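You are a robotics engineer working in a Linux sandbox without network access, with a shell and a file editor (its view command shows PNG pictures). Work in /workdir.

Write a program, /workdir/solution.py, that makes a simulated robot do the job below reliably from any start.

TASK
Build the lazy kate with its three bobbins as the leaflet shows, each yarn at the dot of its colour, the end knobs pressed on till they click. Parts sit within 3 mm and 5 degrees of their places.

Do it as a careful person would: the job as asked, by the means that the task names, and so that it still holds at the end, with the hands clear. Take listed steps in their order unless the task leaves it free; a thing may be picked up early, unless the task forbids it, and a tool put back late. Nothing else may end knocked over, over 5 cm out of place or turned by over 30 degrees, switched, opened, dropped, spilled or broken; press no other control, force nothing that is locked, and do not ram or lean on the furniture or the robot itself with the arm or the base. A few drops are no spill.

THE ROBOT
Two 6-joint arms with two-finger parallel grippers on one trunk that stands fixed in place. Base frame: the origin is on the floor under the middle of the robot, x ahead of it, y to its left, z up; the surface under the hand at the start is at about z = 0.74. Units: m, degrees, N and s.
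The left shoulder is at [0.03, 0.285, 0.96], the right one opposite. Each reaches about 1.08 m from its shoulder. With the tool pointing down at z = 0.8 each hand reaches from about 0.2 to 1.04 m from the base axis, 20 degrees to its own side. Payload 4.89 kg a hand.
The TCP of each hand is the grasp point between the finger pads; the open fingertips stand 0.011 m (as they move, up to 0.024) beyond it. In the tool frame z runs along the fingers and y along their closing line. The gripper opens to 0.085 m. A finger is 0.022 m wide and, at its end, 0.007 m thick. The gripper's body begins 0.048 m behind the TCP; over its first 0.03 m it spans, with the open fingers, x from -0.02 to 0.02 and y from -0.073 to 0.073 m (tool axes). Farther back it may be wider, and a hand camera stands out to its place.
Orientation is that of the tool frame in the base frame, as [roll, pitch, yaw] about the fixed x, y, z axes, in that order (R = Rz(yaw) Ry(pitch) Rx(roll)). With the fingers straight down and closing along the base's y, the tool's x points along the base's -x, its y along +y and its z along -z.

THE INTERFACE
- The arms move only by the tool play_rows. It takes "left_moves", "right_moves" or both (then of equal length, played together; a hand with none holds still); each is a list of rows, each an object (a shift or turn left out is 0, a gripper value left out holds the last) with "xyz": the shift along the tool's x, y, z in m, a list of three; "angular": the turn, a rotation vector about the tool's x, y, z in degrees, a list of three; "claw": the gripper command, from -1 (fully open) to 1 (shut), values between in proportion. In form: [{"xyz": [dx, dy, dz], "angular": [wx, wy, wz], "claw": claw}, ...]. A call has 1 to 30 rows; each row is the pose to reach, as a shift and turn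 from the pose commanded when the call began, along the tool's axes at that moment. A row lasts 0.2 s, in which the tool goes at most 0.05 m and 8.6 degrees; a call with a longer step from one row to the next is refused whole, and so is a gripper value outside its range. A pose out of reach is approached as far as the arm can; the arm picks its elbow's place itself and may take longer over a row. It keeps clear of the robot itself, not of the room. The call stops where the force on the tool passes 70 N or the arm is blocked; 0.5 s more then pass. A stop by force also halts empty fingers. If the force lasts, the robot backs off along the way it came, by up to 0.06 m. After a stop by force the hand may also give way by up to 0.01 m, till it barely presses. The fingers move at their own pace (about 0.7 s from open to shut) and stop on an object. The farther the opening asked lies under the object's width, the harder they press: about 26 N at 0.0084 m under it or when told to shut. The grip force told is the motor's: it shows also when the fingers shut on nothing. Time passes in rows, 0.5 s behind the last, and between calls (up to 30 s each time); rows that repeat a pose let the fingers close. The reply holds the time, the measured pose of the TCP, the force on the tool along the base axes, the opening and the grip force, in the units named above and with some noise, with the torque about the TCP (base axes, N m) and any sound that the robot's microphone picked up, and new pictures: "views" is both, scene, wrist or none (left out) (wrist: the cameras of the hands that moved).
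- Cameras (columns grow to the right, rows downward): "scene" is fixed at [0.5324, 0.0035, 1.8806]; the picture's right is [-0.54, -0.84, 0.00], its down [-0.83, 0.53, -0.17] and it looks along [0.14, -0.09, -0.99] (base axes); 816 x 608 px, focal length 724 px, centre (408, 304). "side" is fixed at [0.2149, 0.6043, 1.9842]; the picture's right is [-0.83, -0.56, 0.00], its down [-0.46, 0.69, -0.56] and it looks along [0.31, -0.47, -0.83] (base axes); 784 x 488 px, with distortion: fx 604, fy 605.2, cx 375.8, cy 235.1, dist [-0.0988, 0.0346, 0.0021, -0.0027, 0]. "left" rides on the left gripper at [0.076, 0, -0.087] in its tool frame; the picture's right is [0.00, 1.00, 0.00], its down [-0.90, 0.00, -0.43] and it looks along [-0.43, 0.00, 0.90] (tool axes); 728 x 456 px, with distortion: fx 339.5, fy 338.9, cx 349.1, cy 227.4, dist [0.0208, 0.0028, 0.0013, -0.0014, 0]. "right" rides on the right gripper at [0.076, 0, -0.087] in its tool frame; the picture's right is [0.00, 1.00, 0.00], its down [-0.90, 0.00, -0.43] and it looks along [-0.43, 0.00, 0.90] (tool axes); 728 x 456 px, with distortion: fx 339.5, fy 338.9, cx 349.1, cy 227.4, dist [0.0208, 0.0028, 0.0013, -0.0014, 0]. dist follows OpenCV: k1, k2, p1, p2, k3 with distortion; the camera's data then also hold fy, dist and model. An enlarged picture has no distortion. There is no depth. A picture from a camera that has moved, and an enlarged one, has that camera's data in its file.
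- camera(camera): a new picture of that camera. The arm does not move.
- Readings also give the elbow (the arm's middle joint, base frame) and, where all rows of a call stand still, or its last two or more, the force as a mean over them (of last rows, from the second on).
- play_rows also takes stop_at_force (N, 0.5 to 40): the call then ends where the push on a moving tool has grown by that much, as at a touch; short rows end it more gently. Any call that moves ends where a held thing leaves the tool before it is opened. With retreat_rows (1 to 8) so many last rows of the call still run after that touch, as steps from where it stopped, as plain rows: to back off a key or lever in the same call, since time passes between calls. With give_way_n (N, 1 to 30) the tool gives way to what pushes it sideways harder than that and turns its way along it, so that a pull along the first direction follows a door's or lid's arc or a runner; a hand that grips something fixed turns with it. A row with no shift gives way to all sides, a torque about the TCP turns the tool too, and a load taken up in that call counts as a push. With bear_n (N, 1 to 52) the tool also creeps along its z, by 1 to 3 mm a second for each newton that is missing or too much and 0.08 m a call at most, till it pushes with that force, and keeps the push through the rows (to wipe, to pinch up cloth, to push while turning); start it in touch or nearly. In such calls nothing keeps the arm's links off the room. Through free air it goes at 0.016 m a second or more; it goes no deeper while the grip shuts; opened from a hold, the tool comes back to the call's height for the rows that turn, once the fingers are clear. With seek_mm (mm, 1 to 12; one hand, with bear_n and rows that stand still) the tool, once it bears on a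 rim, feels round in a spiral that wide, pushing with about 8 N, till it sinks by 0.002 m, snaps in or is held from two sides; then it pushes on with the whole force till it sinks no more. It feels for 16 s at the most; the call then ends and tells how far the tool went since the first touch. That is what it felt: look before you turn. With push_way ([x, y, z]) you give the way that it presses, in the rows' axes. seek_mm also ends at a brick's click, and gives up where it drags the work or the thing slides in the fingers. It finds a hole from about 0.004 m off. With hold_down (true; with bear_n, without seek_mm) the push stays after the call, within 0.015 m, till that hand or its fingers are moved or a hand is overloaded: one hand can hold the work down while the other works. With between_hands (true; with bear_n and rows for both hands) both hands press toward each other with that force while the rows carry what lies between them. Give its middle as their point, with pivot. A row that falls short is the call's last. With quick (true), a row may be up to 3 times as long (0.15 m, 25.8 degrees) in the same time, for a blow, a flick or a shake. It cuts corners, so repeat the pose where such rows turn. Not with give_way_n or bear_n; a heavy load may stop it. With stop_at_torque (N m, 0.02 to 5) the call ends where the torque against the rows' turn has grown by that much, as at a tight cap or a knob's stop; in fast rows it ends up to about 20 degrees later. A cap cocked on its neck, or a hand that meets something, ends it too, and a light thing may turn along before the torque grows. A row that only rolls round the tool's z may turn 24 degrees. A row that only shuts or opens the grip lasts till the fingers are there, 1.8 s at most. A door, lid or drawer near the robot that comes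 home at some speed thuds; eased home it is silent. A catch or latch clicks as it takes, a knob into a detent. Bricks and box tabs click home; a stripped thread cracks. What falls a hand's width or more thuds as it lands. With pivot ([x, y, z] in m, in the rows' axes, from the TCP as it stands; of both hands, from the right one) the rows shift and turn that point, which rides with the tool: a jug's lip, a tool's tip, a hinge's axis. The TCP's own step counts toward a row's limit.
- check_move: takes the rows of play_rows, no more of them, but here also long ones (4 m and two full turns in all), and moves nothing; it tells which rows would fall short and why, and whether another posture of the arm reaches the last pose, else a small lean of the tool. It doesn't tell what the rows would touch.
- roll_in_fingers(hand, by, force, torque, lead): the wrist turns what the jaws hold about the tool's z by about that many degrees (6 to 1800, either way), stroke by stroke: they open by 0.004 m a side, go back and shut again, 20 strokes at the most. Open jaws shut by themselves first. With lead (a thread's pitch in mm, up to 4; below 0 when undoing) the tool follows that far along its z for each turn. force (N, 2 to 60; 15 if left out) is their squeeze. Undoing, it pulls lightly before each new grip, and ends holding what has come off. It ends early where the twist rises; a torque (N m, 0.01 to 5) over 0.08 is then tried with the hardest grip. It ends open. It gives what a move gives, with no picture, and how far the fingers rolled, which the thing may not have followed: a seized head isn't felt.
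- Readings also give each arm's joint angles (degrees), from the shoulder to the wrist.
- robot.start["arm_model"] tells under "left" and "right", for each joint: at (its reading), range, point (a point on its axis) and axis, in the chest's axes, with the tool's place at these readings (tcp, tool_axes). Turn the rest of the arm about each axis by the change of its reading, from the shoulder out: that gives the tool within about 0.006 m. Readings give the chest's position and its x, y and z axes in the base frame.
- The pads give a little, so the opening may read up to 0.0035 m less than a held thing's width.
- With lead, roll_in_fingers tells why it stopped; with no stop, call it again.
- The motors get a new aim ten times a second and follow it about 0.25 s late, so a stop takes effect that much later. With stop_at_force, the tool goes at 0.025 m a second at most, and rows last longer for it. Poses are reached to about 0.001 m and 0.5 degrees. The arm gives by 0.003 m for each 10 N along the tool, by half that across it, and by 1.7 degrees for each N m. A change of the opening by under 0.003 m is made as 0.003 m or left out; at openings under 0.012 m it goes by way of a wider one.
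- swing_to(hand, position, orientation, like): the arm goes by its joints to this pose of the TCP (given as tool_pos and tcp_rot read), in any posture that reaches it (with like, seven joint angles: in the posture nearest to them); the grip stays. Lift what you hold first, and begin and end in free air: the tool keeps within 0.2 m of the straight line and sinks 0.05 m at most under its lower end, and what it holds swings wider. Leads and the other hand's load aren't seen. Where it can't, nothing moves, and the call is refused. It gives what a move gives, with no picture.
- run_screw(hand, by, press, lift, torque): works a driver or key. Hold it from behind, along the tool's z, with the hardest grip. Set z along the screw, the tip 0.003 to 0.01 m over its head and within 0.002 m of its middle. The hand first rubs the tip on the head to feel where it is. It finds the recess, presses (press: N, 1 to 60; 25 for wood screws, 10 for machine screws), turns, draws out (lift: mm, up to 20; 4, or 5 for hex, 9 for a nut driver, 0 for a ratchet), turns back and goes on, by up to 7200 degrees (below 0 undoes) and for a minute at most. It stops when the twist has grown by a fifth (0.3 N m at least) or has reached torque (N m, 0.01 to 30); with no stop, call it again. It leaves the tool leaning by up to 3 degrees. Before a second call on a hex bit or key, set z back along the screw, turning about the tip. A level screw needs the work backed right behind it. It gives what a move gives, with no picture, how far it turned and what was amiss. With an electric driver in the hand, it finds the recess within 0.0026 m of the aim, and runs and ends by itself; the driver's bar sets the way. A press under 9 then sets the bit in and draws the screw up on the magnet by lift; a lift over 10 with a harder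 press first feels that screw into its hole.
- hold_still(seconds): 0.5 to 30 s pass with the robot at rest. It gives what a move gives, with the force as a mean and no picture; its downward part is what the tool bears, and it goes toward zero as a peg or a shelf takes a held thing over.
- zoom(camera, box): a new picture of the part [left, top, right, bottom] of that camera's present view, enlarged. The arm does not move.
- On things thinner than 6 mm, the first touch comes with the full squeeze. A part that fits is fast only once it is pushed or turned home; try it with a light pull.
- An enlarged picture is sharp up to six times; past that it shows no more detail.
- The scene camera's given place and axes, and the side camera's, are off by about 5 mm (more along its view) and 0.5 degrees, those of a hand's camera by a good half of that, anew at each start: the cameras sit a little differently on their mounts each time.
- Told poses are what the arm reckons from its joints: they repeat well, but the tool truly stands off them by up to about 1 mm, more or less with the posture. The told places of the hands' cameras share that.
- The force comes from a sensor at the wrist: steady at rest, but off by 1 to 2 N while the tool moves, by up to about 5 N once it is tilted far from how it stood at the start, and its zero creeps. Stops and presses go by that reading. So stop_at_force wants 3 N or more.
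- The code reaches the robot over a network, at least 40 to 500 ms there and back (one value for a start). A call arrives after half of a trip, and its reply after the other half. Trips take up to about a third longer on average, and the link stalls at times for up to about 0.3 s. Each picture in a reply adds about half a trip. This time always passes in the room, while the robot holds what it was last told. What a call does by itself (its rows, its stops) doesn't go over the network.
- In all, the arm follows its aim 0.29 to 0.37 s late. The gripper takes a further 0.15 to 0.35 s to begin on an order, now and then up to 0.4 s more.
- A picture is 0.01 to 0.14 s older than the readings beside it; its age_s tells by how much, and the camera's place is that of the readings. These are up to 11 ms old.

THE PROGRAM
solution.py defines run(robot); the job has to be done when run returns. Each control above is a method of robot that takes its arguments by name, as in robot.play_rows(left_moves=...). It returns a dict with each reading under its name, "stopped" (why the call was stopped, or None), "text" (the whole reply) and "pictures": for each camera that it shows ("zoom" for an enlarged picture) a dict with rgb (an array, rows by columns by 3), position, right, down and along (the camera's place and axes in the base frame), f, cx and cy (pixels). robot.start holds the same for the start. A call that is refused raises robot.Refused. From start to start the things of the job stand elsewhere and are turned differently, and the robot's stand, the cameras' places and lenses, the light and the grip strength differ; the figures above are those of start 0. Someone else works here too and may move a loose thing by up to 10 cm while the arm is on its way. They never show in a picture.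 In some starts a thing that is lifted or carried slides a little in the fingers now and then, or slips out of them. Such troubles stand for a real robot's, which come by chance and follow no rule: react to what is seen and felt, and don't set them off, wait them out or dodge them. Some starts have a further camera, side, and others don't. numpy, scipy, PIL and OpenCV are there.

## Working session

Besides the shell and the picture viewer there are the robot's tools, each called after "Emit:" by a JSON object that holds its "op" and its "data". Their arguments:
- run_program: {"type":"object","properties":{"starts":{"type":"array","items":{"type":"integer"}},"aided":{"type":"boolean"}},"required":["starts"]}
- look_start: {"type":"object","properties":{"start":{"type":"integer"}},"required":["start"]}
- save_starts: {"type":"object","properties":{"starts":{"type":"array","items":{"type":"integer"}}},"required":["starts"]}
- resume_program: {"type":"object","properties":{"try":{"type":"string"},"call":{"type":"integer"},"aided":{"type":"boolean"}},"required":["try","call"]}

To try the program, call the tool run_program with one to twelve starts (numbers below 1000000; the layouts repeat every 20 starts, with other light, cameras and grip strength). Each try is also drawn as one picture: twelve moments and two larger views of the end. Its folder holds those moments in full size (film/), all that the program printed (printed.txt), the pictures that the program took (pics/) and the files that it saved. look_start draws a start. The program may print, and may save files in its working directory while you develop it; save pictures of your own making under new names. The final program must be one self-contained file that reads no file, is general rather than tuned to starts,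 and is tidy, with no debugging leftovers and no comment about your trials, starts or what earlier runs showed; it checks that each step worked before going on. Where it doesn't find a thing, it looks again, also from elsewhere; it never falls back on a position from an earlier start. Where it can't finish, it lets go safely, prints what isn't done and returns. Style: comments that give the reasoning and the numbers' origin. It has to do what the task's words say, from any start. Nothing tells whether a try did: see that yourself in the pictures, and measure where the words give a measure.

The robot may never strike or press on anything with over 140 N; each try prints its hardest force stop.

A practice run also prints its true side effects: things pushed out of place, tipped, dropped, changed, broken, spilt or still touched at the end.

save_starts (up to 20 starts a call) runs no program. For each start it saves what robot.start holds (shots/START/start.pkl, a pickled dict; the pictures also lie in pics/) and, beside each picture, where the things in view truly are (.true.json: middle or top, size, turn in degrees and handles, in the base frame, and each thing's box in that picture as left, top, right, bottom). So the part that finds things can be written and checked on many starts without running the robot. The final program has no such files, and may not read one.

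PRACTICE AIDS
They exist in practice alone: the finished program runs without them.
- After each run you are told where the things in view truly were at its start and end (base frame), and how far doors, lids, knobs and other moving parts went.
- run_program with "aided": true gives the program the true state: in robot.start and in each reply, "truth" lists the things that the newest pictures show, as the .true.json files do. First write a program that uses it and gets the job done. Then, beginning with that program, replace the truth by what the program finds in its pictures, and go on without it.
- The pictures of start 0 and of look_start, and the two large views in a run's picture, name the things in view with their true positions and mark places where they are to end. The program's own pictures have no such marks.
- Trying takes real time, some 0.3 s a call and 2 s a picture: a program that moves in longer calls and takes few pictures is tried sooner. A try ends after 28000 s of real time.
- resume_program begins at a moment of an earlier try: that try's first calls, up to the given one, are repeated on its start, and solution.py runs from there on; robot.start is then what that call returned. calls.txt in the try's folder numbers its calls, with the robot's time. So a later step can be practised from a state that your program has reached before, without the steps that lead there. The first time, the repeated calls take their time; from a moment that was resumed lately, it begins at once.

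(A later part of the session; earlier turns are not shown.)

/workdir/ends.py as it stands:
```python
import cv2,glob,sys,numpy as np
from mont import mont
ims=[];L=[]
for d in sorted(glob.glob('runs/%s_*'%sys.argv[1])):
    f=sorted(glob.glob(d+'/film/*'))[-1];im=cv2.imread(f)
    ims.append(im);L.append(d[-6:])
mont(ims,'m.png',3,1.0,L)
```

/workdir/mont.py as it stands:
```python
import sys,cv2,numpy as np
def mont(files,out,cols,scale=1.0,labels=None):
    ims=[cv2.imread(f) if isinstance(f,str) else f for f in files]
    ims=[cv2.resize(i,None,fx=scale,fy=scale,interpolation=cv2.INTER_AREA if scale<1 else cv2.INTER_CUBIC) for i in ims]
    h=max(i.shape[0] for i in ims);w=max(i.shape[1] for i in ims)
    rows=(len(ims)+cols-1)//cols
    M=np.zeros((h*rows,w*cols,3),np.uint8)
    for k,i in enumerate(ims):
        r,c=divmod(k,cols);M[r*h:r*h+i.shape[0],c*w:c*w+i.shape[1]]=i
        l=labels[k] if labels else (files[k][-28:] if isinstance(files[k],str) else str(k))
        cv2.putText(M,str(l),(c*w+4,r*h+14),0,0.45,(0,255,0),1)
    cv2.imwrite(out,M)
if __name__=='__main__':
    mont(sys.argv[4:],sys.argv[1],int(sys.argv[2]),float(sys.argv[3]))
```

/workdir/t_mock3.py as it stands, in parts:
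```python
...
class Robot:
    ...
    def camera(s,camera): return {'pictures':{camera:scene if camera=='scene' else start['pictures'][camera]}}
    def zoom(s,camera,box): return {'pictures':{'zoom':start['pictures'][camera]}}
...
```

Emit:
{"op": "run_program", "data": {"starts": [340,341,342,352,354,355,356,357,358,344,348,349]}}

```text
start 340: the program ran to its end; ended at 630 s after 357 calls; force stops 0; side effects: none; picture: runs/049_start340/film.png
truly, at the start (base frame, m): lazy kate base middle [0.648, -0.033, 0.756], turned -127.0 degrees; steel rod middle [0.648, 0.243, 0.822], turned -98.0 degrees; brake washer middle [0.67, 0.291, 0.772], turned -98.0 degrees; grooved whorl middle [0.618, -0.289, 0.759], turned -87.0 degrees; wound core middle [0.796, -0.367, 0.787], turned -87.0 degrees; bobbin flange middle [0.693, -0.262, 0.757], turned -12.0 degrees; steel rod middle [0.703, 0.235, 0.822], turned -98.0 degrees; brake washer middle [0.739, 0.282, 0.772], turned -98.0 degrees; grooved whorl middle [0.622, -0.376, 0.759], turned -87.0 degrees; wound core middle [0.864, -0.439, 0.775], turned 108.0 degrees; bobbin flange middle [0.712, -0.358, 0.757], turned 138.0 degrees; steel rod middle [0.757, 0.228, 0.822], turned -98.0 degrees; brake washer middle [0.809, 0.272, 0.772], turned -98.0 degrees; grooved whorl middle [0.627, -0.463, 0.759], turned -87.0 degrees; wound core middle [0.769, -0.256, 0.787], turned -138.0 degrees; bobbin flange middle [0.702, -0.474, 0.757], turned -77.0 degrees
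truly, at the end (base frame, m): lazy kate base middle [0.648, -0.033, 0.756], turned -127.0 degrees; steel rod middle [0.653, -0.036, 0.827], turned -97.0 degrees; brake washer middle [0.711, 0.04, 0.777], turned -106.0 degrees; grooved whorl middle [0.71, 0.039, 0.789], turned -85.0 degrees; wound core middle [0.71, 0.04, 0.831], turned -87.0 degrees; bobbin flange middle [0.596, -0.112, 0.871], turned -13.0 degrees; steel rod middle [0.711, 0.04, 0.827], turned -98.0 degrees; brake washer middle [0.654, -0.036, 0.777], turned -107.0 degrees; grooved whorl middle [0.654, -0.036, 0.789], turned -85.0 degrees; wound core middle [0.653, -0.036, 0.831], turned 108.0 degrees; bobbin flange middle [0.653, -0.036, 0.871], turned 138.0 degrees; steel rod middle [0.596, -0.112, 0.827], turned -98.0 degrees; brake washer middle [0.596, -0.112, 0.777], turned -113.0 degrees; grooved whorl middle [0.596, -0.112, 0.789], turned -86.0 degrees; wound core middle [0.596, -0.112, 0.831], turned -137.0 degrees; bobbin flange middle [0.711, 0.04, 0.871], turned -76.0 degrees
The lazy kate is built.

start 341: the program ran to its end; ended at 726 s after 398 calls; force stops 0; side effects: none; picture: runs/049_start341/film.png
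truly, at the start (base frame, m): lazy kate base middle [0.636, 0.096, 0.756], turned -157.0 degrees; steel rod middle [0.588, 0.288, 0.822], turned -74.0 degrees; brake washer middle [0.589, 0.341, 0.772], turned -74.0 degrees; grooved whorl middle [0.573, -0.178, 0.759], turned -90.0 degrees; wound core middle [0.742, -0.245, 0.787], turned 14.0 degrees; bobbin flange middle [0.656, -0.148, 0.757], turned -81.0 degrees; steel rod middle [0.641, 0.302, 0.822], turned -74.0 degrees; brake washer middle [0.656, 0.36, 0.772], turned -74.0 degrees; grooved whorl middle [0.573, -0.265, 0.759], turned -90.0 degrees; wound core middle [0.847, -0.326, 0.761], turned 94.0 degrees; bobbin flange middle [0.66, -0.265, 0.757], turned -90.0 degrees; steel rod middle [0.694, 0.317, 0.822], turned -74.0 degrees; brake washer middle [0.724, 0.378, 0.772], turned -74.0 degrees; grooved whorl middle [0.551, -0.341, 0.759], turned -19.0 degrees; wound core middle [0.747, -0.178, 0.787], turned -90.0 degrees; bobbin flange middle [0.66, -0.352, 0.757], turned -90.0 degrees
truly, at the end (base frame, m): lazy kate base middle [0.636, 0.096, 0.756], turned -157.0 degrees; steel rod middle [0.639, 0.091, 0.827], turned -74.0 degrees; brake washer middle [0.551, 0.053, 0.777], turned -55.0 degrees; grooved whorl middle [0.552, 0.053, 0.789], turned -91.0 degrees; wound core middle [0.726, 0.128, 0.831], turned -6.0 degrees; bobbin flange middle [0.639, 0.091, 0.871], turned -81.0 degrees; steel rod middle [0.726, 0.128, 0.827], turned -75.0 degrees; brake washer middle [0.639, 0.091, 0.777], turned -54.0 degrees; grooved whorl middle [0.639, 0.091, 0.789], turned -90.0 degrees; wound core middle [0.639, 0.091, 0.831], turned 135.0 degrees; bobbin flange middle [0.726, 0.128, 0.871], turned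 -150.0 degrees; steel rod middle [0.551, 0.054, 0.827], turned -76.0 degrees; brake washer middle [0.726, 0.128, 0.777], turned -62.0 degrees; grooved whorl middle [0.726, 0.128, 0.789], turned -104.0 degrees; wound core middle [0.551, 0.054, 0.831], turned -90.0 degrees; bobbin flange middle [0.551, 0.053, 0.871], turned -90.0 degrees
The lazy kate is built.

start 342: the program ran to its end; ended at 577 s after 362 calls; force stops 0; side effects: none; picture: runs/049_start342/film.png
truly, at the start (base frame, m): lazy kate base middle [0.662, -0.046, 0.756], turned 170.0 degrees; steel rod middle [0.62, 0.207, 0.822], turned -92.0 degrees; brake washer middle [0.636, 0.258, 0.772], turned -92.0 degrees; grooved whorl middle [0.619, -0.282, 0.759], turned -87.0 degrees; wound core middle [0.791, -0.336, 0.787], turned 74.0 degrees; bobbin flange middle [0.723, -0.248, 0.757], turned -75.0 degrees; steel rod middle [0.675, 0.206, 0.822], turned -92.0 degrees; brake washer middle [0.706, 0.256, 0.772], turned -92.0 degrees; grooved whorl middle [0.623, -0.369, 0.759], turned -87.0 degrees; wound core middle [0.827, -0.473, 0.787], turned -133.0 degrees; bobbin flange middle [0.71, -0.365, 0.757], turned -87.0 degrees; steel rod middle [0.729, 0.204, 0.822], turned -92.0 degrees; brake washer middle [0.776, 0.254, 0.772], turned -92.0 degrees; grooved whorl middle [0.594, -0.461, 0.759], turned 125.0 degrees; wound core middle [0.792, -0.274, 0.787], turned -87.0 degrees; bobbin flange middle [0.719, -0.475, 0.757], turned 153.0 degrees
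truly, at the end (base frame, m): lazy kate base middle [0.662, -0.046, 0.756], turned 170.0 degrees; steel rod middle [0.754, -0.068, 0.827], turned -92.0 degrees; brake washer middle [0.567, -0.035, 0.777], turned -92.0 degrees; grooved whorl middle [0.754, -0.068, 0.789], turned -86.0 degrees; wound core middle [0.754, -0.069, 0.831], turned 113.0 degrees; bobbin flange middle [0.754, -0.069, 0.871], turned -75.0 degrees; steel rod middle [0.661, -0.052, 0.827], turned -91.0 degrees; brake washer middle [0.661, -0.052, 0.777], turned -93.0 degrees; grooved whorl middle [0.661, -0.052, 0.789], turned -86.0 degrees; wound core middle [0.661, -0.052, 0.831], turned -133.0 degrees; bobbin flange middle [0.661, -0.052, 0.871], turned -87.0 degrees; steel rod middle [0.567, -0.036, 0.827], turned -92.0 degrees; brake washer middle [0.754, -0.069, 0.777], turned -32.0 degrees; grooved whorl middle [0.567, -0.036, 0.789], turned 129.0 degrees; wound core middle [0.567, -0.036, 0.831], turned -87.0 degrees; bobbin flange middle [0.567, -0.036, 0.871], turned 153.0 degrees
The lazy kate is built.

start 352: the program ran to its end; ended at 587 s after 367 calls; force stops 0; side effects: none; picture: runs/049_start352/film.png
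truly, at the start (base frame, m): lazy kate base middle [0.608, -0.049, 0.756], turned -24.0 degrees; steel rod middle [0.558, 0.189, 0.822], turned -94.0 degrees; brake washer middle [0.577, 0.239, 0.772], turned -94.0 degrees; grooved whorl middle [0.571, -0.268, 0.759], turned -89.0 degrees; wound core middle [0.732, -0.32, 0.787], turned -155.0 degrees; bobbin flange middle [0.658, -0.266, 0.757], turned -89.0 degrees; steel rod middle [0.613, 0.185, 0.822], turned -94.0 degrees; brake washer middle [0.647, 0.234, 0.772], turned -94.0 degrees; grooved whorl middle [0.573, -0.355, 0.759], turned -89.0 degrees; wound core middle [0.843, -0.415, 0.775], turned -85.0 degrees; bobbin flange middle [0.66, -0.353, 0.757], turned -89.0 degrees; steel rod middle [0.668, 0.181, 0.822], turned -94.0 degrees; brake washer middle [0.717, 0.229, 0.772], turned -94.0 degrees; grooved whorl middle [0.575, -0.442, 0.759], turned -89.0 degrees; wound core middle [0.748, -0.244, 0.787], turned -72.0 degrees; bobbin flange middle [0.662, -0.44, 0.757], turned -89.0 degrees
truly, at the end (base frame, m): lazy kate base middle [0.608, -0.049, 0.756], turned -24.0 degrees; steel rod middle [0.525, -0.005, 0.827], turned -94.0 degrees; brake washer middle [0.611, -0.044, 0.777], turned -93.0 degrees; grooved whorl middle [0.525, -0.005, 0.789], turned -88.0 degrees; wound core middle [0.525, -0.005, 0.831], turned -155.0 degrees; bobbin flange middle [0.525, -0.005, 0.871], turned -88.0 degrees; steel rod middle [0.611, -0.044, 0.827], turned -94.0 degrees; brake washer middle [0.698, -0.083, 0.777], turned -95.0 degrees; grooved whorl middle [0.611, -0.044, 0.789], turned -78.0 degrees; wound core middle [0.611, -0.044, 0.831], turned -85.0 degrees; bobbin flange middle [0.611, -0.044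, 0.871], turned -88.0 degrees; steel rod middle [0.698, -0.083, 0.827], turned -95.0 degrees; brake washer middle [0.524, -0.005, 0.777], turned -95.0 degrees; grooved whorl middle [0.698, -0.083, 0.789], turned -88.0 degrees; wound core middle [0.698, -0.083, 0.831], turned -73.0 degrees; bobbin flange middle [0.698, -0.083, 0.871], turned -89.0 degrees
Setback: the whorl is not where it was
The lazy kate is built.

start 354: the program ran to its end; ended at 706 s after 373 calls; force stops 0; side effects: none; picture: runs/049_start354/film.png
truly, at the start (base frame, m): lazy kate base middle [0.714, 0.121, 0.756], turned 169.0 degrees; steel rod middle [0.608, 0.334, 0.822], turned -105.0 degrees; brake washer middle [0.636, 0.379, 0.772], turned -105.0 degrees; grooved whorl middle [0.619, -0.188, 0.759], turned -90.0 degrees; wound core middle [0.792, -0.276, 0.787], turned -90.0 degrees; bobbin flange middle [0.706, -0.189, 0.757], turned -90.0 degrees; steel rod middle [0.661, 0.319, 0.822], turned -105.0 degrees; brake washer middle [0.703, 0.361, 0.772], turned -105.0 degrees; grooved whorl middle [0.618, -0.275, 0.759], turned -90.0 degrees; wound core middle [0.886, -0.391, 0.775], turned 61.0 degrees; bobbin flange middle [0.705, -0.276, 0.757], turned -90.0 degrees; steel rod middle [0.714, 0.305, 0.822], turned -105.0 degrees; brake washer middle [0.771, 0.342, 0.772], turned -105.0 degrees; grooved whorl middle [0.598, -0.356, 0.759], turned 41.0 degrees; wound core middle [0.793, -0.189, 0.787], turned -90.0 degrees; bobbin flange middle [0.705, -0.363, 0.757], turned -90.0 degrees
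truly, at the end (base frame, m): lazy kate base middle [0.714, 0.121, 0.756], turned 169.0 degrees; steel rod middle [0.806, 0.097, 0.827], turned -106.0 degrees; brake washer middle [0.62, 0.134, 0.777], turned -114.0 degrees; grooved whorl middle [0.713, 0.116, 0.789], turned -117.0 degrees; wound core middle [0.807, 0.096, 0.831], turned -91.0 degrees; bobbin flange middle [0.807, 0.096, 0.871], turned -91.0 degrees; steel rod middle [0.713, 0.116, 0.827], turned -106.0 degrees; brake washer middle [0.807, 0.097, 0.777], turned -119.0 degrees; grooved whorl middle [0.62, 0.134, 0.789], turned -90.0 degrees; wound core middle [0.714, 0.116, 0.831], turned 2.0 degrees; bobbin flange middle [0.713, 0.115, 0.871], turned -120.0 degrees; steel rod middle [0.62, 0.134, 0.827], turned -106.0 degrees; brake washer middle [0.713, 0.116, 0.777], turned -132.0 degrees; grooved whorl middle [0.806, 0.097, 0.789], turned -74.0 degrees; wound core middle [0.62, 0.134, 0.831], turned -90.0 degrees; bobbin flange middle [0.62, 0.134, 0.871], turned -90.0 degrees
Setback: the whorl is not where it was
The lazy kate is built.

start 355: the program ran to its end; ended at 799 s after 384 calls; force stops 0; side effects: none; picture: runs/049_start355/film.png
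truly, at the start (base frame, m): lazy kate base middle [0.713, -0.066, 0.756], turned -39.0 degrees; steel rod middle [0.678, 0.147, 0.822], turned -84.0 degrees; brake washer middle [0.688, 0.2, 0.772], turned -84.0 degrees; grooved whorl middle [0.671, -0.291, 0.759], turned -87.0 degrees; wound core middle [0.871, -0.398, 0.787], turned 88.0 degrees; bobbin flange middle [0.772, -0.253, 0.757], turned -179.0 degrees; steel rod middle [0.733, 0.153, 0.822], turned -84.0 degrees; brake washer middle [0.757, 0.207, 0.772], turned -84.0 degrees; grooved whorl middle [0.676, -0.378, 0.759], turned -87.0 degrees; wound core middle [0.923, -0.464, 0.775], turned -149.0 degrees; bobbin flange middle [0.792, -0.372, 0.757], turned -31.0 degrees; steel rod middle [0.788, 0.159, 0.822], turned -84.0 degrees; brake washer middle [0.827, 0.215, 0.772], turned -84.0 degrees; grooved whorl middle [0.68, -0.465, 0.759], turned -87.0 degrees; wound core middle [0.845, -0.283, 0.787], turned -87.0 degrees; bobbin flange middle [0.767, -0.461, 0.757], turned -87.0 degrees
truly, at the end (base frame, m): lazy kate base middle [0.713, -0.066, 0.756], turned -39.0 degrees; steel rod middle [0.643, -0.001, 0.827], turned -83.0 degrees; brake washer middle [0.643, -0.001, 0.777], turned -79.0 degrees; grooved whorl middle [0.79, -0.121, 0.789], turned -86.0 degrees; wound core middle [0.644, 0.0, 0.831], turned 88.0 degrees; bobbin flange middle [0.644, -0.001, 0.871], turned -179.0 degrees; steel rod middle [0.717, -0.061, 0.827], turned -81.0 degrees; brake washer middle [0.717, -0.061, 0.777], turned -79.0 degrees; grooved whorl middle [0.717, -0.061, 0.789], turned -85.0 degrees; wound core middle [0.717, -0.061, 0.831], turned -105.0 degrees; bobbin flange middle [0.79, -0.121, 0.871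], turned -32.0 degrees; steel rod middle [0.79, -0.121, 0.827], turned -84.0 degrees; brake washer middle [0.79, -0.121, 0.777], turned 11.0 degrees; grooved whorl middle [0.643, 0.0, 0.789], turned -85.0 degrees; wound core middle [0.79, -0.121, 0.831], turned -87.0 degrees; bobbin flange middle [0.717, -0.061, 0.871], turned -87.0 degrees
Setback: the yellow core has left the fingers
Setback: the knob is not where it was
The lazy kate is built.

start 356: the program ran to its end; ended at 637 s after 378 calls; force stops 0; side effects: none; picture: runs/049_start356/film.png
truly, at the start (base frame, m): lazy kate base middle [0.719, -0.014, 0.756], turned -55.0 degrees; steel rod middle [0.627, 0.232, 0.822], turned -100.0 degrees; brake washer middle [0.651, 0.28, 0.772], turned -100.0 degrees; grooved whorl middle [0.62, -0.268, 0.759], turned -91.0 degrees; wound core middle [0.792, -0.359, 0.787], turned -91.0 degrees; bobbin flange middle [0.707, -0.27, 0.757], turned -91.0 degrees; steel rod middle [0.682, 0.223, 0.822], turned -100.0 degrees; brake washer middle [0.72, 0.268, 0.772], turned -100.0 degrees; grooved whorl middle [0.618, -0.355, 0.759], turned -91.0 degrees; wound core middle [0.879, -0.394, 0.775], turned -19.0 degrees; bobbin flange middle [0.697, -0.362, 0.757], turned 157.0 degrees; steel rod middle [0.736, 0.213, 0.822], turned -100.0 degrees; brake washer middle [0.789, 0.255, 0.772], turned -100.0 degrees; grooved whorl middle [0.587, -0.46, 0.759], turned 125.0 degrees; wound core middle [0.794, -0.272, 0.787], turned -91.0 degrees; bobbin flange middle [0.753, -0.46, 0.757], turned 19.0 degrees
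truly, at the end (base frame, m): lazy kate base middle [0.719, -0.014, 0.756], turned -55.0 degrees; steel rod middle [0.779, -0.088, 0.827], turned -101.0 degrees; brake washer middle [0.779, -0.088, 0.777], turned -111.0 degrees; grooved whorl middle [0.669, 0.067, 0.789], turned -93.0 degrees; wound core middle [0.669, 0.067, 0.831], turned -126.0 degrees; bobbin flange middle [0.669, 0.067, 0.871], turned -91.0 degrees; steel rod middle [0.724, -0.011, 0.827], turned -100.0 degrees; brake washer middle [0.724, -0.011, 0.777], turned -112.0 degrees; grooved whorl middle [0.724, -0.011, 0.789], turned -93.0 degrees; wound core middle [0.724, -0.011, 0.831], turned -18.0 degrees; bobbin flange middle [0.724, -0.011, 0.871], turned 157.0 degrees; steel rod middle [0.669, 0.067, 0.827], turned -100.0 degrees; brake washer middle [0.669, 0.067, 0.777], turned -109.0 degrees; grooved whorl middle [0.779, -0.088, 0.789], turned -161.0 degrees; wound core middle [0.779, -0.088, 0.831], turned -100.0 degrees; bobbin flange middle [0.778, -0.088, 0.871], turned 14.0 degrees
Setback: the red core has left the fingers
The lazy kate is built.

start 357: the program ran to its end; ended at 643 s after 368 calls; force stops 0; side effects: none; picture: runs/049_start357/film.png
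truly, at the start (base frame, m): lazy kate base middle [0.756, 0.019, 0.756], turned 162.0 degrees; steel rod middle [0.645, 0.284, 0.822], turned -109.0 degrees; brake washer middle [0.675, 0.328, 0.772], turned -109.0 degrees; grooved whorl middle [0.669, -0.136, 0.759], turned -4.0 degrees; wound core middle [0.847, -0.288, 0.787], turned -33.0 degrees; bobbin flange middle [0.76, -0.178, 0.757], turned -90.0 degrees; steel rod middle [0.697, 0.267, 0.822], turned -109.0 degrees; brake washer middle [0.742, 0.306, 0.772], turned -109.0 degrees; grooved whorl middle [0.673, -0.265, 0.759], turned -90.0 degrees; wound core middle [0.946, -0.34, 0.775], turned -139.0 degrees; bobbin flange middle [0.76, -0.265, 0.757], turned -90.0 degrees; steel rod middle [0.749, 0.249, 0.822], turned -109.0 degrees; brake washer middle [0.808, 0.283, 0.772], turned -109.0 degrees; grooved whorl middle [0.661, -0.345, 0.759], turned -117.0 degrees; wound core middle [0.847, -0.178, 0.787], turned -90.0 degrees; bobbin flange middle [0.76, -0.352, 0.757], turned -90.0 degrees
truly, at the end (base frame, m): lazy kate base middle [0.756, 0.019, 0.756], turned 162.0 degrees; steel rod middle [0.664, 0.043, 0.827], turned -107.0 degrees; brake washer middle [0.844, -0.017, 0.777], turned -116.0 degrees; grooved whorl middle [0.664, 0.043, 0.789], turned -7.0 degrees; wound core middle [0.844, -0.017, 0.831], turned -36.0 degrees; bobbin flange middle [0.844, -0.018, 0.871], turned -90.0 degrees; steel rod middle [0.754, 0.013, 0.827], turned -109.0 degrees; brake washer middle [0.664, 0.043, 0.777], turned -118.0 degrees; grooved whorl middle [0.844, -0.017, 0.789], turned 167.0 degrees; wound core middle [0.754, 0.013, 0.831], turned -138.0 degrees; bobbin flange middle [0.754, 0.013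, 0.871], turned -90.0 degrees; steel rod middle [0.844, -0.017, 0.827], turned -108.0 degrees; brake washer middle [0.754, 0.013, 0.777], turned -123.0 degrees; grooved whorl middle [0.754, 0.014, 0.789], turned -116.0 degrees; wound core middle [0.664, 0.044, 0.831], turned -90.0 degrees; bobbin flange middle [0.664, 0.043, 0.871], turned -91.0 degrees
Setback: the red core is not where it was
The lazy kate is built.

start 358: the program ran to its end; ended at 694 s after 381 calls; force stops 0; side effects: none; picture: runs/049_start358/film.png
truly, at the start (base frame, m): lazy kate base middle [0.654, -0.068, 0.756], turned -174.0 degrees; steel rod middle [0.541, 0.307, 0.822], turned -116.0 degrees; brake washer middle [0.577, 0.346, 0.772], turned -116.0 degrees; grooved whorl middle [0.573, -0.226, 0.759], turned -90.0 degrees; wound core middle [0.747, -0.313, 0.787], turned -90.0 degrees; bobbin flange middle [0.66, -0.226, 0.757], turned -90.0 degrees; steel rod middle [0.59, 0.282, 0.822], turned -116.0 degrees; brake washer middle [0.639, 0.315, 0.772], turned -116.0 degrees; grooved whorl middle [0.573, -0.313, 0.759], turned -90.0 degrees; wound core middle [0.854, -0.377, 0.76], turned -86.0 degrees; bobbin flange middle [0.66, -0.313, 0.757], turned -90.0 degrees; steel rod middle [0.639, 0.258, 0.822], turned -116.0 degrees; brake washer middle [0.702, 0.284, 0.772], turned -116.0 degrees; grooved whorl middle [0.581, -0.423, 0.759], turned -176.0 degrees; wound core middle [0.747, -0.226, 0.787], turned -90.0 degrees; bobbin flange middle [0.661, -0.4, 0.757], turned -90.0 degrees
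truly, at the end (base frame, m): lazy kate base middle [0.654, -0.068, 0.756], turned -174.0 degrees; steel rod middle [0.561, -0.083, 0.827], turned -117.0 degrees; brake washer middle [0.655, -0.074, 0.777], turned -102.0 degrees; grooved whorl middle [0.56, -0.084, 0.789], turned -90.0 degrees; wound core middle [0.75, -0.065, 0.831], turned -90.0 degrees; bobbin flange middle [0.75, -0.065, 0.871], turned -90.0 degrees; steel rod middle [0.655, -0.074, 0.827], turned -118.0 degrees; brake washer middle [0.561, -0.083, 0.777], turned -100.0 degrees; grooved whorl middle [0.749, -0.065, 0.789], turned -90.0 degrees; wound core middle [0.655, -0.075, 0.831], turned -165.0 degrees; bobbin flange middle [0.655, -0.075, 0.871], turned -90.0 degrees; steel rod middle [0.749, -0.065, 0.827], turned -117.0 degrees; brake washer middle [0.749, -0.065, 0.777], turned -84.0 degrees; grooved whorl middle [0.655, -0.074, 0.789], turned -170.0 degrees; wound core middle [0.561, -0.083, 0.831], turned -90.0 degrees; bobbin flange middle [0.561, -0.083, 0.871], turned -90.0 degrees
The lazy kate is built.

start 344: the program ran to its end; ended at 653 s after 361 calls; force stops 0; side effects: none; picture: runs/049_start344/film.png
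truly, at the start (base frame, m): lazy kate base middle [0.645, 0.035, 0.756], turned 25.0 degrees; steel rod middle [0.588, 0.259, 0.822], turned -74.0 degrees; brake washer middle [0.588, 0.312, 0.772], turned -74.0 degrees; grooved whorl middle [0.573, -0.178, 0.759], turned -90.0 degrees; wound core middle [0.747, -0.265, 0.787], turned -90.0 degrees; bobbin flange middle [0.672, -0.164, 0.757], turned 60.0 degrees; steel rod middle [0.64, 0.274, 0.822], turned -74.0 degrees; brake washer middle [0.655, 0.331, 0.772], turned -74.0 degrees; grooved whorl middle [0.573, -0.265, 0.759], turned -90.0 degrees; wound core middle [0.783, -0.389, 0.787], turned 173.0 degrees; bobbin flange middle [0.66, -0.265, 0.757], turned -90.0 degrees; steel rod middle [0.693, 0.289, 0.822], turned -74.0 degrees; brake washer middle [0.723, 0.351, 0.772], turned -74.0 degrees; grooved whorl middle [0.584, -0.361, 0.759], turned 16.0 degrees; wound core middle [0.747, -0.178, 0.787], turned -90.0 degrees; bobbin flange middle [0.673, -0.375, 0.757], turned 12.0 degrees
truly, at the end (base frame, m): lazy kate base middle [0.645, 0.035, 0.756], turned 25.0 degrees; steel rod middle [0.643, 0.041, 0.827], turned -74.0 degrees; brake washer middle [0.729, 0.08, 0.777], turned -60.0 degrees; grooved whorl middle [0.643, 0.041, 0.789], turned -91.0 degrees; wound core middle [0.556, 0.001, 0.831], turned -90.0 degrees; bobbin flange middle [0.556, 0.001, 0.871], turned 60.0 degrees; steel rod middle [0.556, 0.001, 0.827], turned -75.0 degrees; brake washer middle [0.642, 0.041, 0.777], turned -53.0 degrees; grooved whorl middle [0.556, 0.001, 0.789], turned -59.0 degrees; wound core middle [0.643, 0.041, 0.831], turned 172.0 degrees; bobbin flange middle [0.729, 0.08, 0.871], turned -120.0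 degrees; steel rod middle [0.729, 0.08, 0.827], turned -74.0 degrees; brake washer middle [0.556, 0.001, 0.777], turned -57.0 degrees; grooved whorl middle [0.729, 0.08, 0.789], turned 12.0 degrees; wound core middle [0.729, 0.08, 0.831], turned -150.0 degrees; bobbin flange middle [0.643, 0.041, 0.871], turned 13.0 degrees
Setback: the whorl is not where it was
The lazy kate is built.

start 348: the program ran to its end; ended at 646 s after 397 calls; force stops 0; side effects: none; picture: runs/049_start348/film.png
truly, at the start (base frame, m): lazy kate base middle [0.74, -0.061, 0.756], turned 106.0 degrees; steel rod middle [0.705, 0.152, 0.822], turned -88.0 degrees; brake washer middle [0.718, 0.203, 0.772], turned -88.0 degrees; grooved whorl middle [0.673, -0.278, 0.759], turned -90.0 degrees; wound core middle [0.847, -0.365, 0.787], turned -90.0 degrees; bobbin flange middle [0.76, -0.278, 0.757], turned -90.0 degrees; steel rod middle [0.76, 0.154, 0.822], turned -88.0 degrees; brake washer middle [0.788, 0.206, 0.772], turned -88.0 degrees; grooved whorl middle [0.673, -0.365, 0.759], turned -90.0 degrees; wound core middle [0.95, -0.447, 0.761], turned -94.0 degrees; bobbin flange middle [0.76, -0.365, 0.757], turned -90.0 degrees; steel rod middle [0.815, 0.156, 0.822], turned -88.0 degrees; brake washer middle [0.858, 0.209, 0.772], turned -88.0 degrees; grooved whorl middle [0.673, -0.452, 0.759], turned -90.0 degrees; wound core middle [0.83, -0.271, 0.787], turned 50.0 degrees; bobbin flange middle [0.776, -0.48, 0.757], turned 63.0 degrees
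truly, at the end (base frame, m): lazy kate base middle [0.74, -0.061, 0.756], turned 106.0 degrees; steel rod middle [0.707, 0.028, 0.827], turned -88.0 degrees; brake washer middle [0.76, -0.154, 0.777], turned 0.0 degrees; grooved whorl middle [0.76, -0.154, 0.789], turned -78.0 degrees; wound core middle [0.76, -0.154, 0.831], turned -89.0 degrees; bobbin flange middle [0.76, -0.154, 0.871], turned -90.0 degrees; steel rod middle [0.76, -0.154, 0.827], turned -87.0 degrees; brake washer middle [0.734, -0.063, 0.777], turned -88.0 degrees; grooved whorl middle [0.734, -0.063, 0.789], turned -90.0 degrees; wound core middle [0.734, -0.063, 0.831], turned -106.0 degrees; bobbin flange middle [0.734, -0.063, 0.871], turned -90.0 degrees; steel rod middle [0.734, -0.063, 0.827], turned -88.0 degrees; brake washer middle [0.707, 0.028, 0.777], turned -86.0 degrees; grooved whorl middle [0.708, 0.028, 0.789], turned -101.0 degrees; wound core middle [0.707, 0.029, 0.831], turned 50.0 degrees; bobbin flange middle [0.707, 0.029, 0.871], turned 63.0 degrees
Setback: the whorl is not where it was
The lazy kate is built.

start 349: the program ran to its end; ended at 626 s after 386 calls; force stops 0; side effects: none; picture: runs/049_start349/film.png
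truly, at the start (base frame, m): lazy kate base middle [0.674, -0.031, 0.756], turned 156.0 degrees; steel rod middle [0.651, 0.197, 0.822], turned -81.0 degrees; brake washer middle [0.658, 0.249, 0.772], turned -81.0 degrees; grooved whorl middle [0.628, -0.277, 0.759], turned -91.0 degrees; wound core middle [0.785, -0.351, 0.787], turned 115.0 degrees; bobbin flange middle [0.715, -0.278, 0.757], turned -91.0 degrees; steel rod middle [0.705, 0.205, 0.822], turned -81.0 degrees; brake washer middle [0.727, 0.26, 0.772], turned -81.0 degrees; grooved whorl middle [0.627, -0.364, 0.759], turned -91.0 degrees; wound core middle [0.831, -0.48, 0.787], turned -35.0 degrees; bobbin flange middle [0.714, -0.365, 0.757], turned -91.0 degrees; steel rod middle [0.76, 0.214, 0.822], turned -81.0 degrees; brake washer middle [0.796, 0.271, 0.772], turned -81.0 degrees; grooved whorl middle [0.585, -0.474, 0.759], turned -178.0 degrees; wound core middle [0.765, -0.178, 0.761], turned 3.0 degrees; bobbin flange middle [0.713, -0.452, 0.757], turned -91.0 degrees
truly, at the end (base frame, m): lazy kate base middle [0.674, -0.031, 0.756], turned 156.0 degrees; steel rod middle [0.672, -0.036, 0.827], turned -81.0 degrees; brake washer middle [0.758, -0.075, 0.777], turned -24.0 degrees; grooved whorl middle [0.758, -0.075, 0.789], turned -90.0 degrees; wound core middle [0.758, -0.076, 0.831], turned 115.0 degrees; bobbin flange middle [0.758, -0.076, 0.871], turned -90.0 degrees; steel rod middle [0.585, 0.003, 0.827], turned -81.0 degrees; brake washer middle [0.672, -0.036, 0.777], turned -69.0 degrees; grooved whorl middle [0.672, -0.036, 0.789], turned -91.0 degrees; wound core middle [0.672, -0.036, 0.831], turned -35.0 degrees; bobbin flange middle [0.672, -0.036,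 0.871], turned -90.0 degrees; steel rod middle [0.758, -0.075, 0.827], turned -81.0 degrees; brake washer middle [0.585, 0.003, 0.777], turned -77.0 degrees; grooved whorl middle [0.585, 0.003, 0.789], turned -176.0 degrees; wound core middle [0.585, 0.003, 0.831], turned 79.0 degrees; bobbin flange middle [0.585, 0.003, 0.871], turned -90.0 degrees
The lazy kate is built.
```

```bash
cd /workdir && python ends.py 049
```

```text
(no output)
```

View /workdir/m.png

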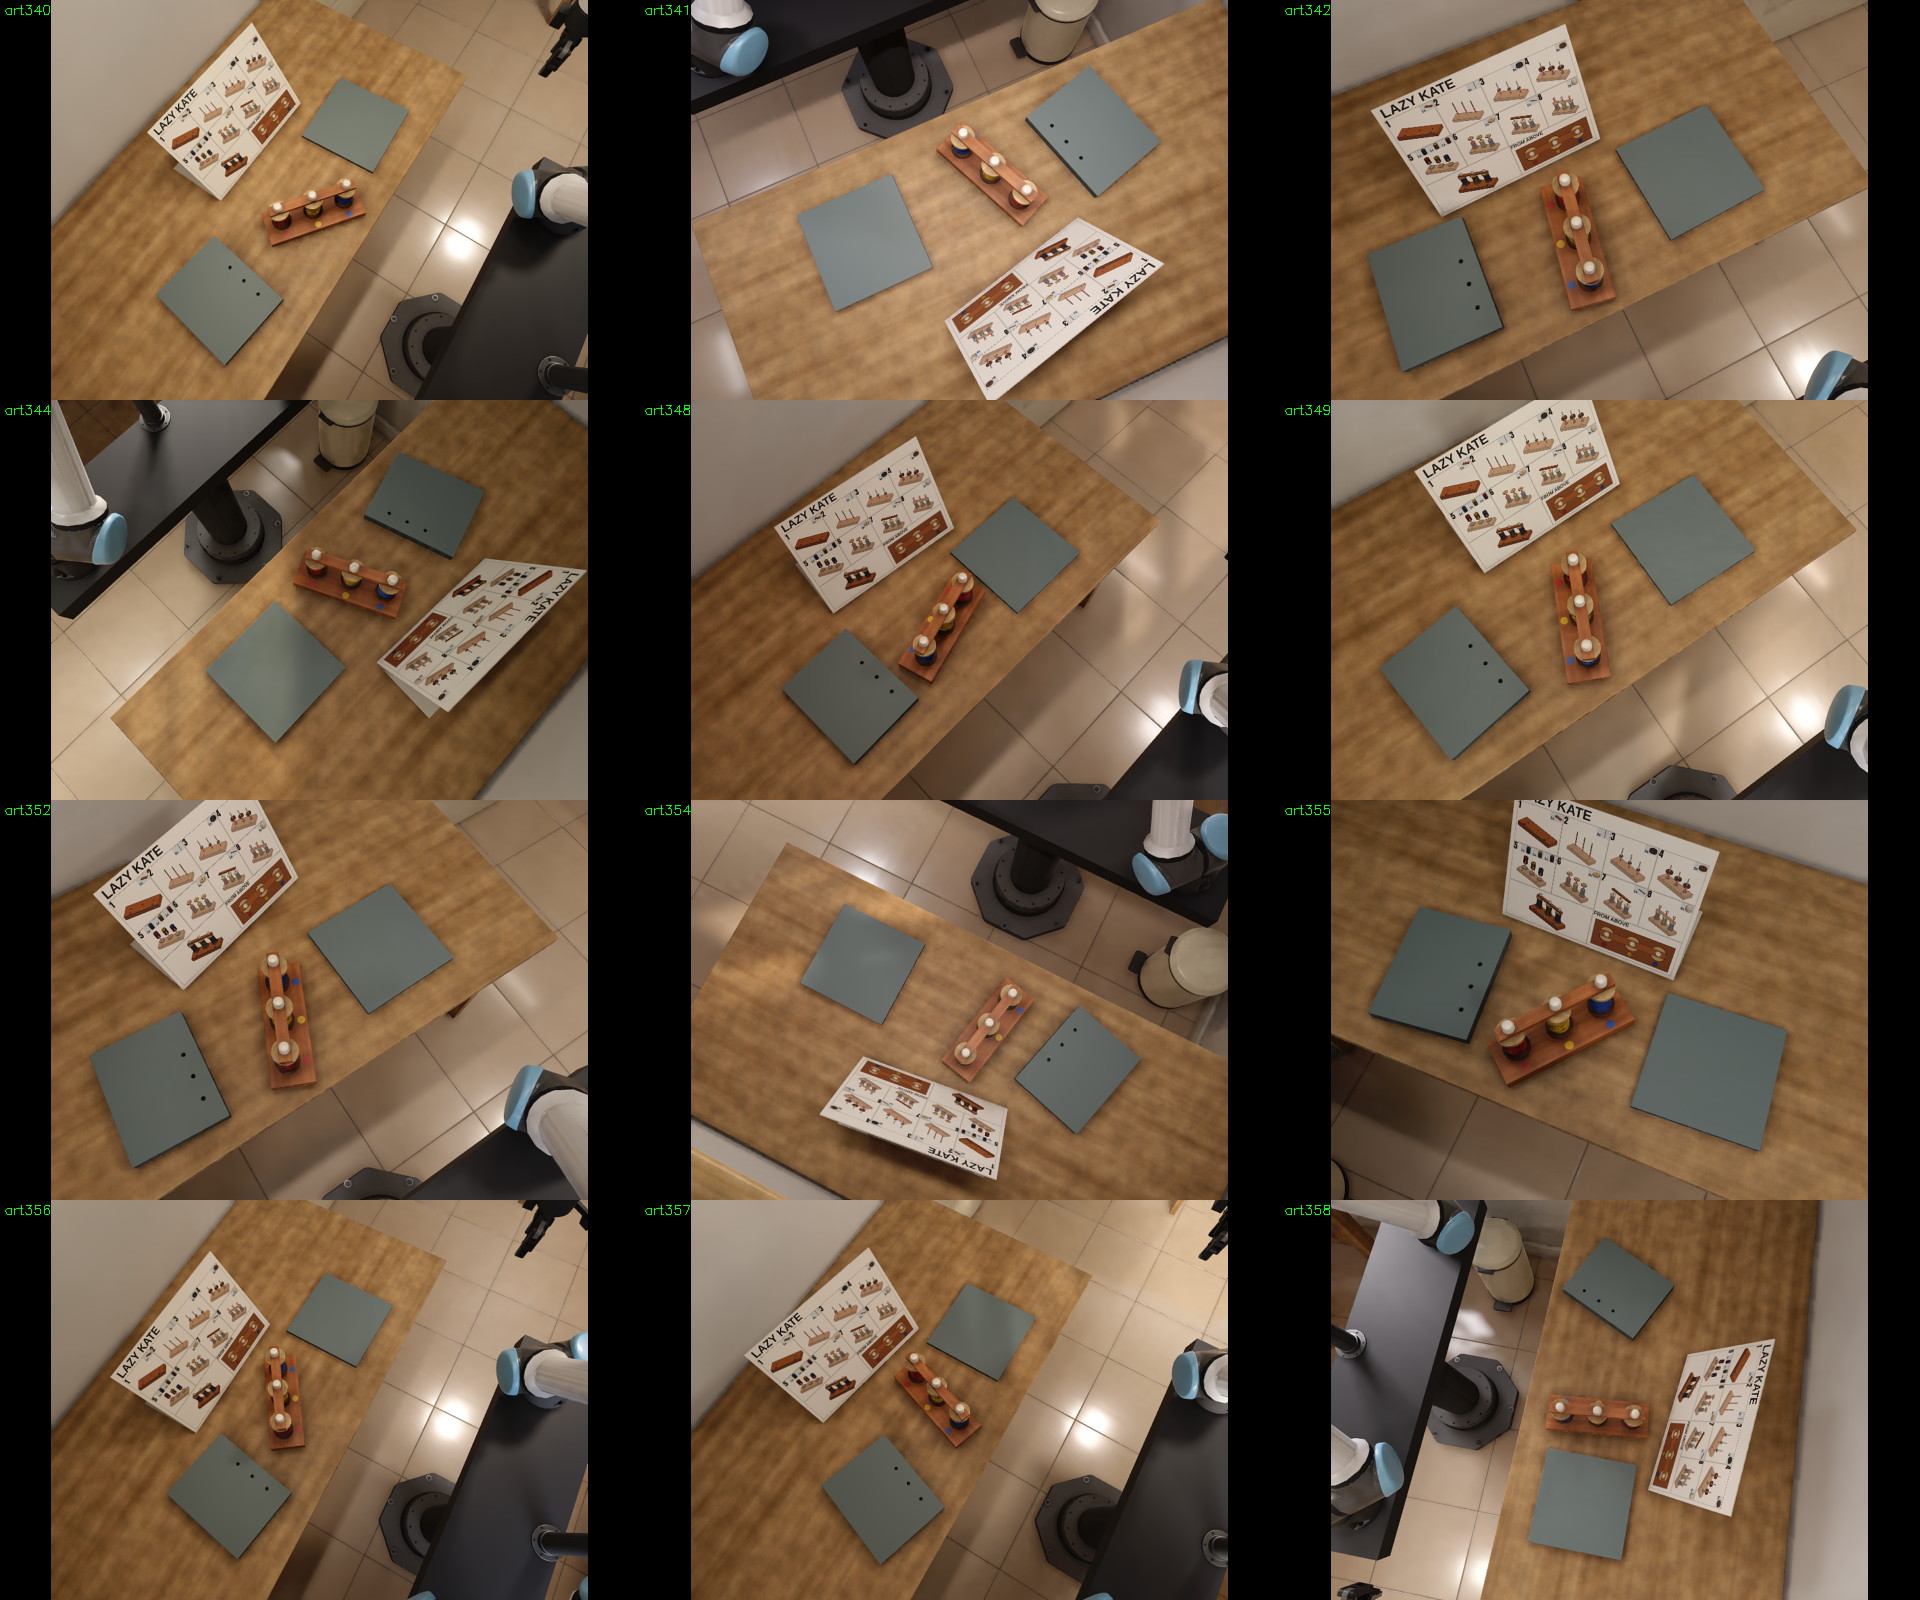

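```bash
cd /workdir && tail -2 runs/049_start355/calls.txt && cat > x12.py <<'E'
import json
def run(robot):
    for cam in ('scene','side'):
        try: r=robot.camera(camera=cam)
        except robot.Refused as e: print(e);continue
        T=r['truth'];T=T['things'] if isinstance(T,dict) else T
        for t in T:
            if 'knob' in t['name'] or 'rail' in t['name'] or 'rod' in t['name']: print(cam,json.dumps({k:v for k,v in t.items() if k!='box'}))
    p=r['pictures'];r=robot.zoom(camera='scene',box=[200,200,600,500])
    T=r['truth'];T=T['things'] if isinstance(T,dict) else T
    for t in T: print('zoom',t['name'],t['centre'],t.get('tilt'))
E
cp x12.py solution.py
```

```text
383 794.1 s play_rows
384 798.3 s play_rows
```

Emit:
{"op": "resume_program", "data": {"try": "049_start355", "call": 384, "aided": true}}

```text
start 355: the program ran to its end; ended at 801 s after 3 calls; force stops 0; side effects: none; picture: runs/050_start355/film.png
truly, at the start (base frame, m): lazy kate base middle [0.713, -0.066, 0.756], turned -39.0 degrees; steel rod middle [0.678, 0.147, 0.822], turned -84.0 degrees; brake washer middle [0.688, 0.2, 0.772], turned -84.0 degrees; grooved whorl middle [0.671, -0.291, 0.759], turned -87.0 degrees; wound core middle [0.871, -0.398, 0.787], turned 88.0 degrees; bobbin flange middle [0.772, -0.253, 0.757], turned -179.0 degrees; steel rod middle [0.733, 0.153, 0.822], turned -84.0 degrees; brake washer middle [0.757, 0.207, 0.772], turned -84.0 degrees; grooved whorl middle [0.676, -0.378, 0.759], turned -87.0 degrees; wound core middle [0.923, -0.464, 0.775], turned -149.0 degrees; bobbin flange middle [0.792, -0.372, 0.757], turned -31.0 degrees; steel rod middle [0.788, 0.159, 0.822], turned -84.0 degrees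; brake washer middle [0.827, 0.215, 0.772], turned -84.0 degrees; grooved whorl middle [0.68, -0.465, 0.759], turned -87.0 degrees; wound core middle [0.845, -0.283, 0.787], turned -87.0 degrees; bobbin flange middle [0.767, -0.461, 0.757], turned -87.0 degrees
truly, at the end (base frame, m): lazy kate base middle [0.713, -0.066, 0.756], turned -39.0 degrees; steel rod middle [0.643, -0.001, 0.827], turned -83.0 degrees; brake washer middle [0.643, -0.001, 0.777], turned -79.0 degrees; grooved whorl middle [0.79, -0.121, 0.789], turned -86.0 degrees; wound core middle [0.644, 0.0, 0.831], turned 88.0 degrees; bobbin flange middle [0.644, -0.001, 0.871], turned -179.0 degrees; steel rod middle [0.717, -0.061, 0.827], turned -81.0 degrees; brake washer middle [0.717, -0.061, 0.777], turned -79.0 degrees; grooved whorl middle [0.717, -0.061, 0.789], turned -85.0 degrees; wound core middle [0.717, -0.061, 0.831], turned -105.0 degrees; bobbin flange middle [0.79, -0.121, 0.871], turned -32.0 degrees; steel rod middle [0.79, -0.121, 0.827], turned -84.0 degrees; brake washer middle [0.79, -0.121, 0.777], turned 11.0 degrees; grooved whorl middle [0.643, 0.0, 0.789], turned -85.0 degrees; wound core middle [0.79, -0.121, 0.831], turned -87.0 degrees; bobbin flange middle [0.717, -0.061, 0.871], turned -87.0 degrees
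scene {"name": "steel rod", "centre": [0.643, -0.001, 0.827], "size": [0.008, 0.008, 0.152], "yaw": -83.0, "tilt": 0, "foot_top_z": [0.751, 0.902]}
scene {"name": "steel rod", "centre": [0.717, -0.061, 0.827], "size": [0.008, 0.008, 0.152], "yaw": -81.0, "tilt": 0, "foot_top_z": [0.751, 0.903]}
scene {"name": "steel rod", "centre": [0.79, -0.121, 0.827], "size": [0.008, 0.008, 0.152], "yaw": -84.0, "tilt": 0, "foot_top_z": [0.751, 0.903]}
side {"name": "steel rod", "centre": [0.643, -0.001, 0.827], "size": [0.008, 0.008, 0.152], "yaw": -83.0, "tilt": 0, "foot_top_z": [0.751, 0.902]}
side {"name": "steel rod", "centre": [0.717, -0.061, 0.827], "size": [0.008, 0.008, 0.152], "yaw": -81.0, "tilt": 0, "foot_top_z": [0.751, 0.903]}
side {"name": "steel rod", "centre": [0.79, -0.121, 0.827], "size": [0.008, 0.008, 0.152], "yaw": -84.0, "tilt": 0, "foot_top_z": [0.751, 0.903]}
zoom lazy kate base [0.713, -0.066, 0.756] 0
zoom steel rod [0.643, -0.001, 0.827] 0
zoom brake washer [0.643, -0.001, 0.777] 0
zoom grooved whorl [0.79, -0.121, 0.789] 0
zoom wound core [0.644, 0.0, 0.831] 0
zoom bobbin flange [0.644, -0.001, 0.871] 0
zoom steel rod [0.717, -0.061, 0.827] 0
zoom brake washer [0.717, -0.061, 0.777] 0
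zoom grooved whorl [0.717, -0.061, 0.789] 0
zoom wound core [0.717, -0.061, 0.831] 0
zoom bobbin flange [0.79, -0.121, 0.871] 0
zoom steel rod [0.79, -0.121, 0.827] 0
zoom brake washer [0.79, -0.121, 0.777] 0
zoom grooved whorl [0.643, 0.0, 0.789] 0
zoom wound core [0.79, -0.121, 0.831] 0
zoom bobbin flange [0.717, -0.061, 0.871] 0
```

```bash
cd /workdir && cat > x12.py <<'E'
import json,numpy as np
def run(robot):
    for cam in ('scene','side'):
        p=robot.camera(camera=cam)['pictures'][cam]
        for P in ([0.643,-0.001,0.9],[0.717,-0.061,0.9],[0.79,-0.121,0.9]):
            d=np.array(P)-p['position'];z=d@p['along'];u=p['cx']+p['f']*(d@p['right'])/z;v=p['cy']+p['f']*(d@p['down'])/z
            r=robot.zoom(camera=cam,box=[u-30,v-22,u+30,v+22])
            T=r['truth'];T=T['things'] if isinstance(T,dict) else T
            for t in T:
                if 'knob' in t['name'] or 'rail' in t['name']: print(cam,json.dumps({k:v for k,v in t.items() if k!='box'}))
E
cp x12.py solution.py
```

```text
(no output)
```

Emit:
{"op": "resume_program", "data": {"try": "049_start355", "call": 384, "aided": true}}

```text
start 355: the program ran to its end; ended at 805 s after 8 calls; force stops 0; side effects: none; picture: runs/051_start355/film.png
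truly, at the start (base frame, m): lazy kate base middle [0.713, -0.066, 0.756], turned -39.0 degrees; steel rod middle [0.678, 0.147, 0.822], turned -84.0 degrees; brake washer middle [0.688, 0.2, 0.772], turned -84.0 degrees; grooved whorl middle [0.671, -0.291, 0.759], turned -87.0 degrees; wound core middle [0.871, -0.398, 0.787], turned 88.0 degrees; bobbin flange middle [0.772, -0.253, 0.757], turned -179.0 degrees; steel rod middle [0.733, 0.153, 0.822], turned -84.0 degrees; brake washer middle [0.757, 0.207, 0.772], turned -84.0 degrees; grooved whorl middle [0.676, -0.378, 0.759], turned -87.0 degrees; wound core middle [0.923, -0.464, 0.775], turned -149.0 degrees; bobbin flange middle [0.792, -0.372, 0.757], turned -31.0 degrees; steel rod middle [0.788, 0.159, 0.822], turned -84.0 degrees; brake washer middle [0.827, 0.215, 0.772], turned -84.0 degrees; grooved whorl middle [0.68, -0.465, 0.759], turned -87.0 degrees; wound core middle [0.845, -0.283, 0.787], turned -87.0 degrees; bobbin flange middle [0.767, -0.461, 0.757], turned -87.0 degrees
truly, at the end (base frame, m): lazy kate base middle [0.713, -0.066, 0.756], turned -39.0 degrees; grooved whorl middle [0.79, -0.121, 0.789], turned -86.0 degrees; wound core middle [0.644, 0.0, 0.831], turned 88.0 degrees; bobbin flange middle [0.644, -0.001, 0.871], turned -179.0 degrees; grooved whorl middle [0.717, -0.061, 0.789], turned -85.0 degrees; wound core middle [0.717, -0.061, 0.831], turned -105.0 degrees; bobbin flange middle [0.79, -0.121, 0.871], turned -32.0 degrees; grooved whorl middle [0.643, 0.0, 0.789], turned -85.0 degrees; wound core middle [0.79, -0.121, 0.831], turned -87.0 degrees; bobbin flange middle [0.717, -0.061, 0.871], turned -87.0 degrees; top rail middle [0.717, -0.061, 0.884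], turned -39.0 degrees; end knob middle [0.79, -0.121, 0.902], turned -86.0 degrees; end knob middle [0.643, -0.001, 0.902], turned -82.0 degrees; end knob middle [0.717, -0.061, 0.902], turned -67.0 degrees
_top_z": [0.891, 0.913]}
scene {"name": "end knob", "centre": [0.717, -0.061, 0.902], "size": [0.023, 0.023, 0.022], "yaw": -67.0, "tilt": 0, "foot_top_z": [0.891, 0.913]}
scene {"name": "top rail", "centre": [0.717, -0.061, 0.884], "size": [0.24, 0.026, 0.012], "yaw": -39.0, "tilt": 0, "foot_top_z": [0.878, 0.89]}
scene {"name": "end knob", "centre": [0.79, -0.121, 0.902], "size": [0.023, 0.023, 0.022], "yaw": -86.0, "tilt": 0, "foot_top_z": [0.891, 0.913]}
scene {"name": "end knob", "centre": [0.643, -0.001, 0.902], "size": [0.023, 0.023, 0.022], "yaw": -82.0, "tilt": 0, "foot_top_z": [0.891, 0.913]}
scene {"name": "end knob", "centre": [0.717, -0.061, 0.902], "size": [0.023, 0.023, 0.022], "yaw": -67.0, "tilt": 0, "foot_top_z": [0.891, 0.913]}
side {"name": "top rail", "centre": [0.717, -0.061, 0.884], "size": [0.24, 0.026, 0.012], "yaw": -39.0, "tilt": 0, "foot_top_z": [0.878, 0.89]}
side {"name": "end knob", "centre": [0.79, -0.121, 0.902], "size": [0.023, 0.023, 0.022], "yaw": -86.0, "tilt": 0, "foot_top_z": [0.891, 0.913]}
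side {"name": "end knob", "centre": [0.643, -0.001, 0.902], "size": [0.023, 0.023, 0.022], "yaw": -82.0, "tilt": 0, "foot_top_z": [0.891, 0.913]}
side {"name": "end knob", "centre": [0.717, -0.061, 0.902], "size": [0.023, 0.023, 0.022], "yaw": -67.0, "tilt": 0, "foot_top_z": [0.891, 0.913]}
side {"name": "top rail", "centre": [0.717, -0.061, 0.884], "size": [0.24, 0.026, 0.012], "yaw": -39.0, "tilt": 0, "foot_top_z": [0.878, 0.89]}
side {"name": "end knob", "centre": [0.79, -0.121, 0.902], "size": [0.023, 0.023, 0.022], "yaw": -86.0, "tilt": 0, "foot_top_z": [0.891, 0.913]}
side {"name": "end knob", "centre": [0.643, -0.001, 0.902], "size": [0.023, 0.023, 0.022], "yaw": -82.0, "tilt": 0, "foot_top_z": [0.891, 0.913]}
side {"name": "end knob", "centre": [0.717, -0.061, 0.902], "size": [0.023, 0.023, 0.022], "yaw": -67.0, "tilt": 0, "foot_top_z": [0.891, 0.913]}
side {"name": "top rail", "centre": [0.717, -0.061, 0.884], "size": [0.24, 0.026, 0.012], "yaw": -39.0, "tilt": 0, "foot_top_z": [0.878, 0.89]}
side {"name": "end knob", "centre": [0.79, -0.121, 0.902], "size": [0.023, 0.023, 0.022], "yaw": -86.0, "tilt": 0, "foot_top_z": [0.891, 0.913]}
side {"name": "end knob", "centre": [0.643, -0.001, 0.902], "size": [0.023, 0.023, 0.022], "yaw": -82.0, "tilt": 0, "foot_top_z": [0.891, 0.913]}
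side {"name": "end knob", "centre": [0.717, -0.061, 0.902], "size": [0.023, 0.023, 0.022], "yaw": -67.0, "tilt": 0, "foot_top_z": [0.891, 0.913]}
```

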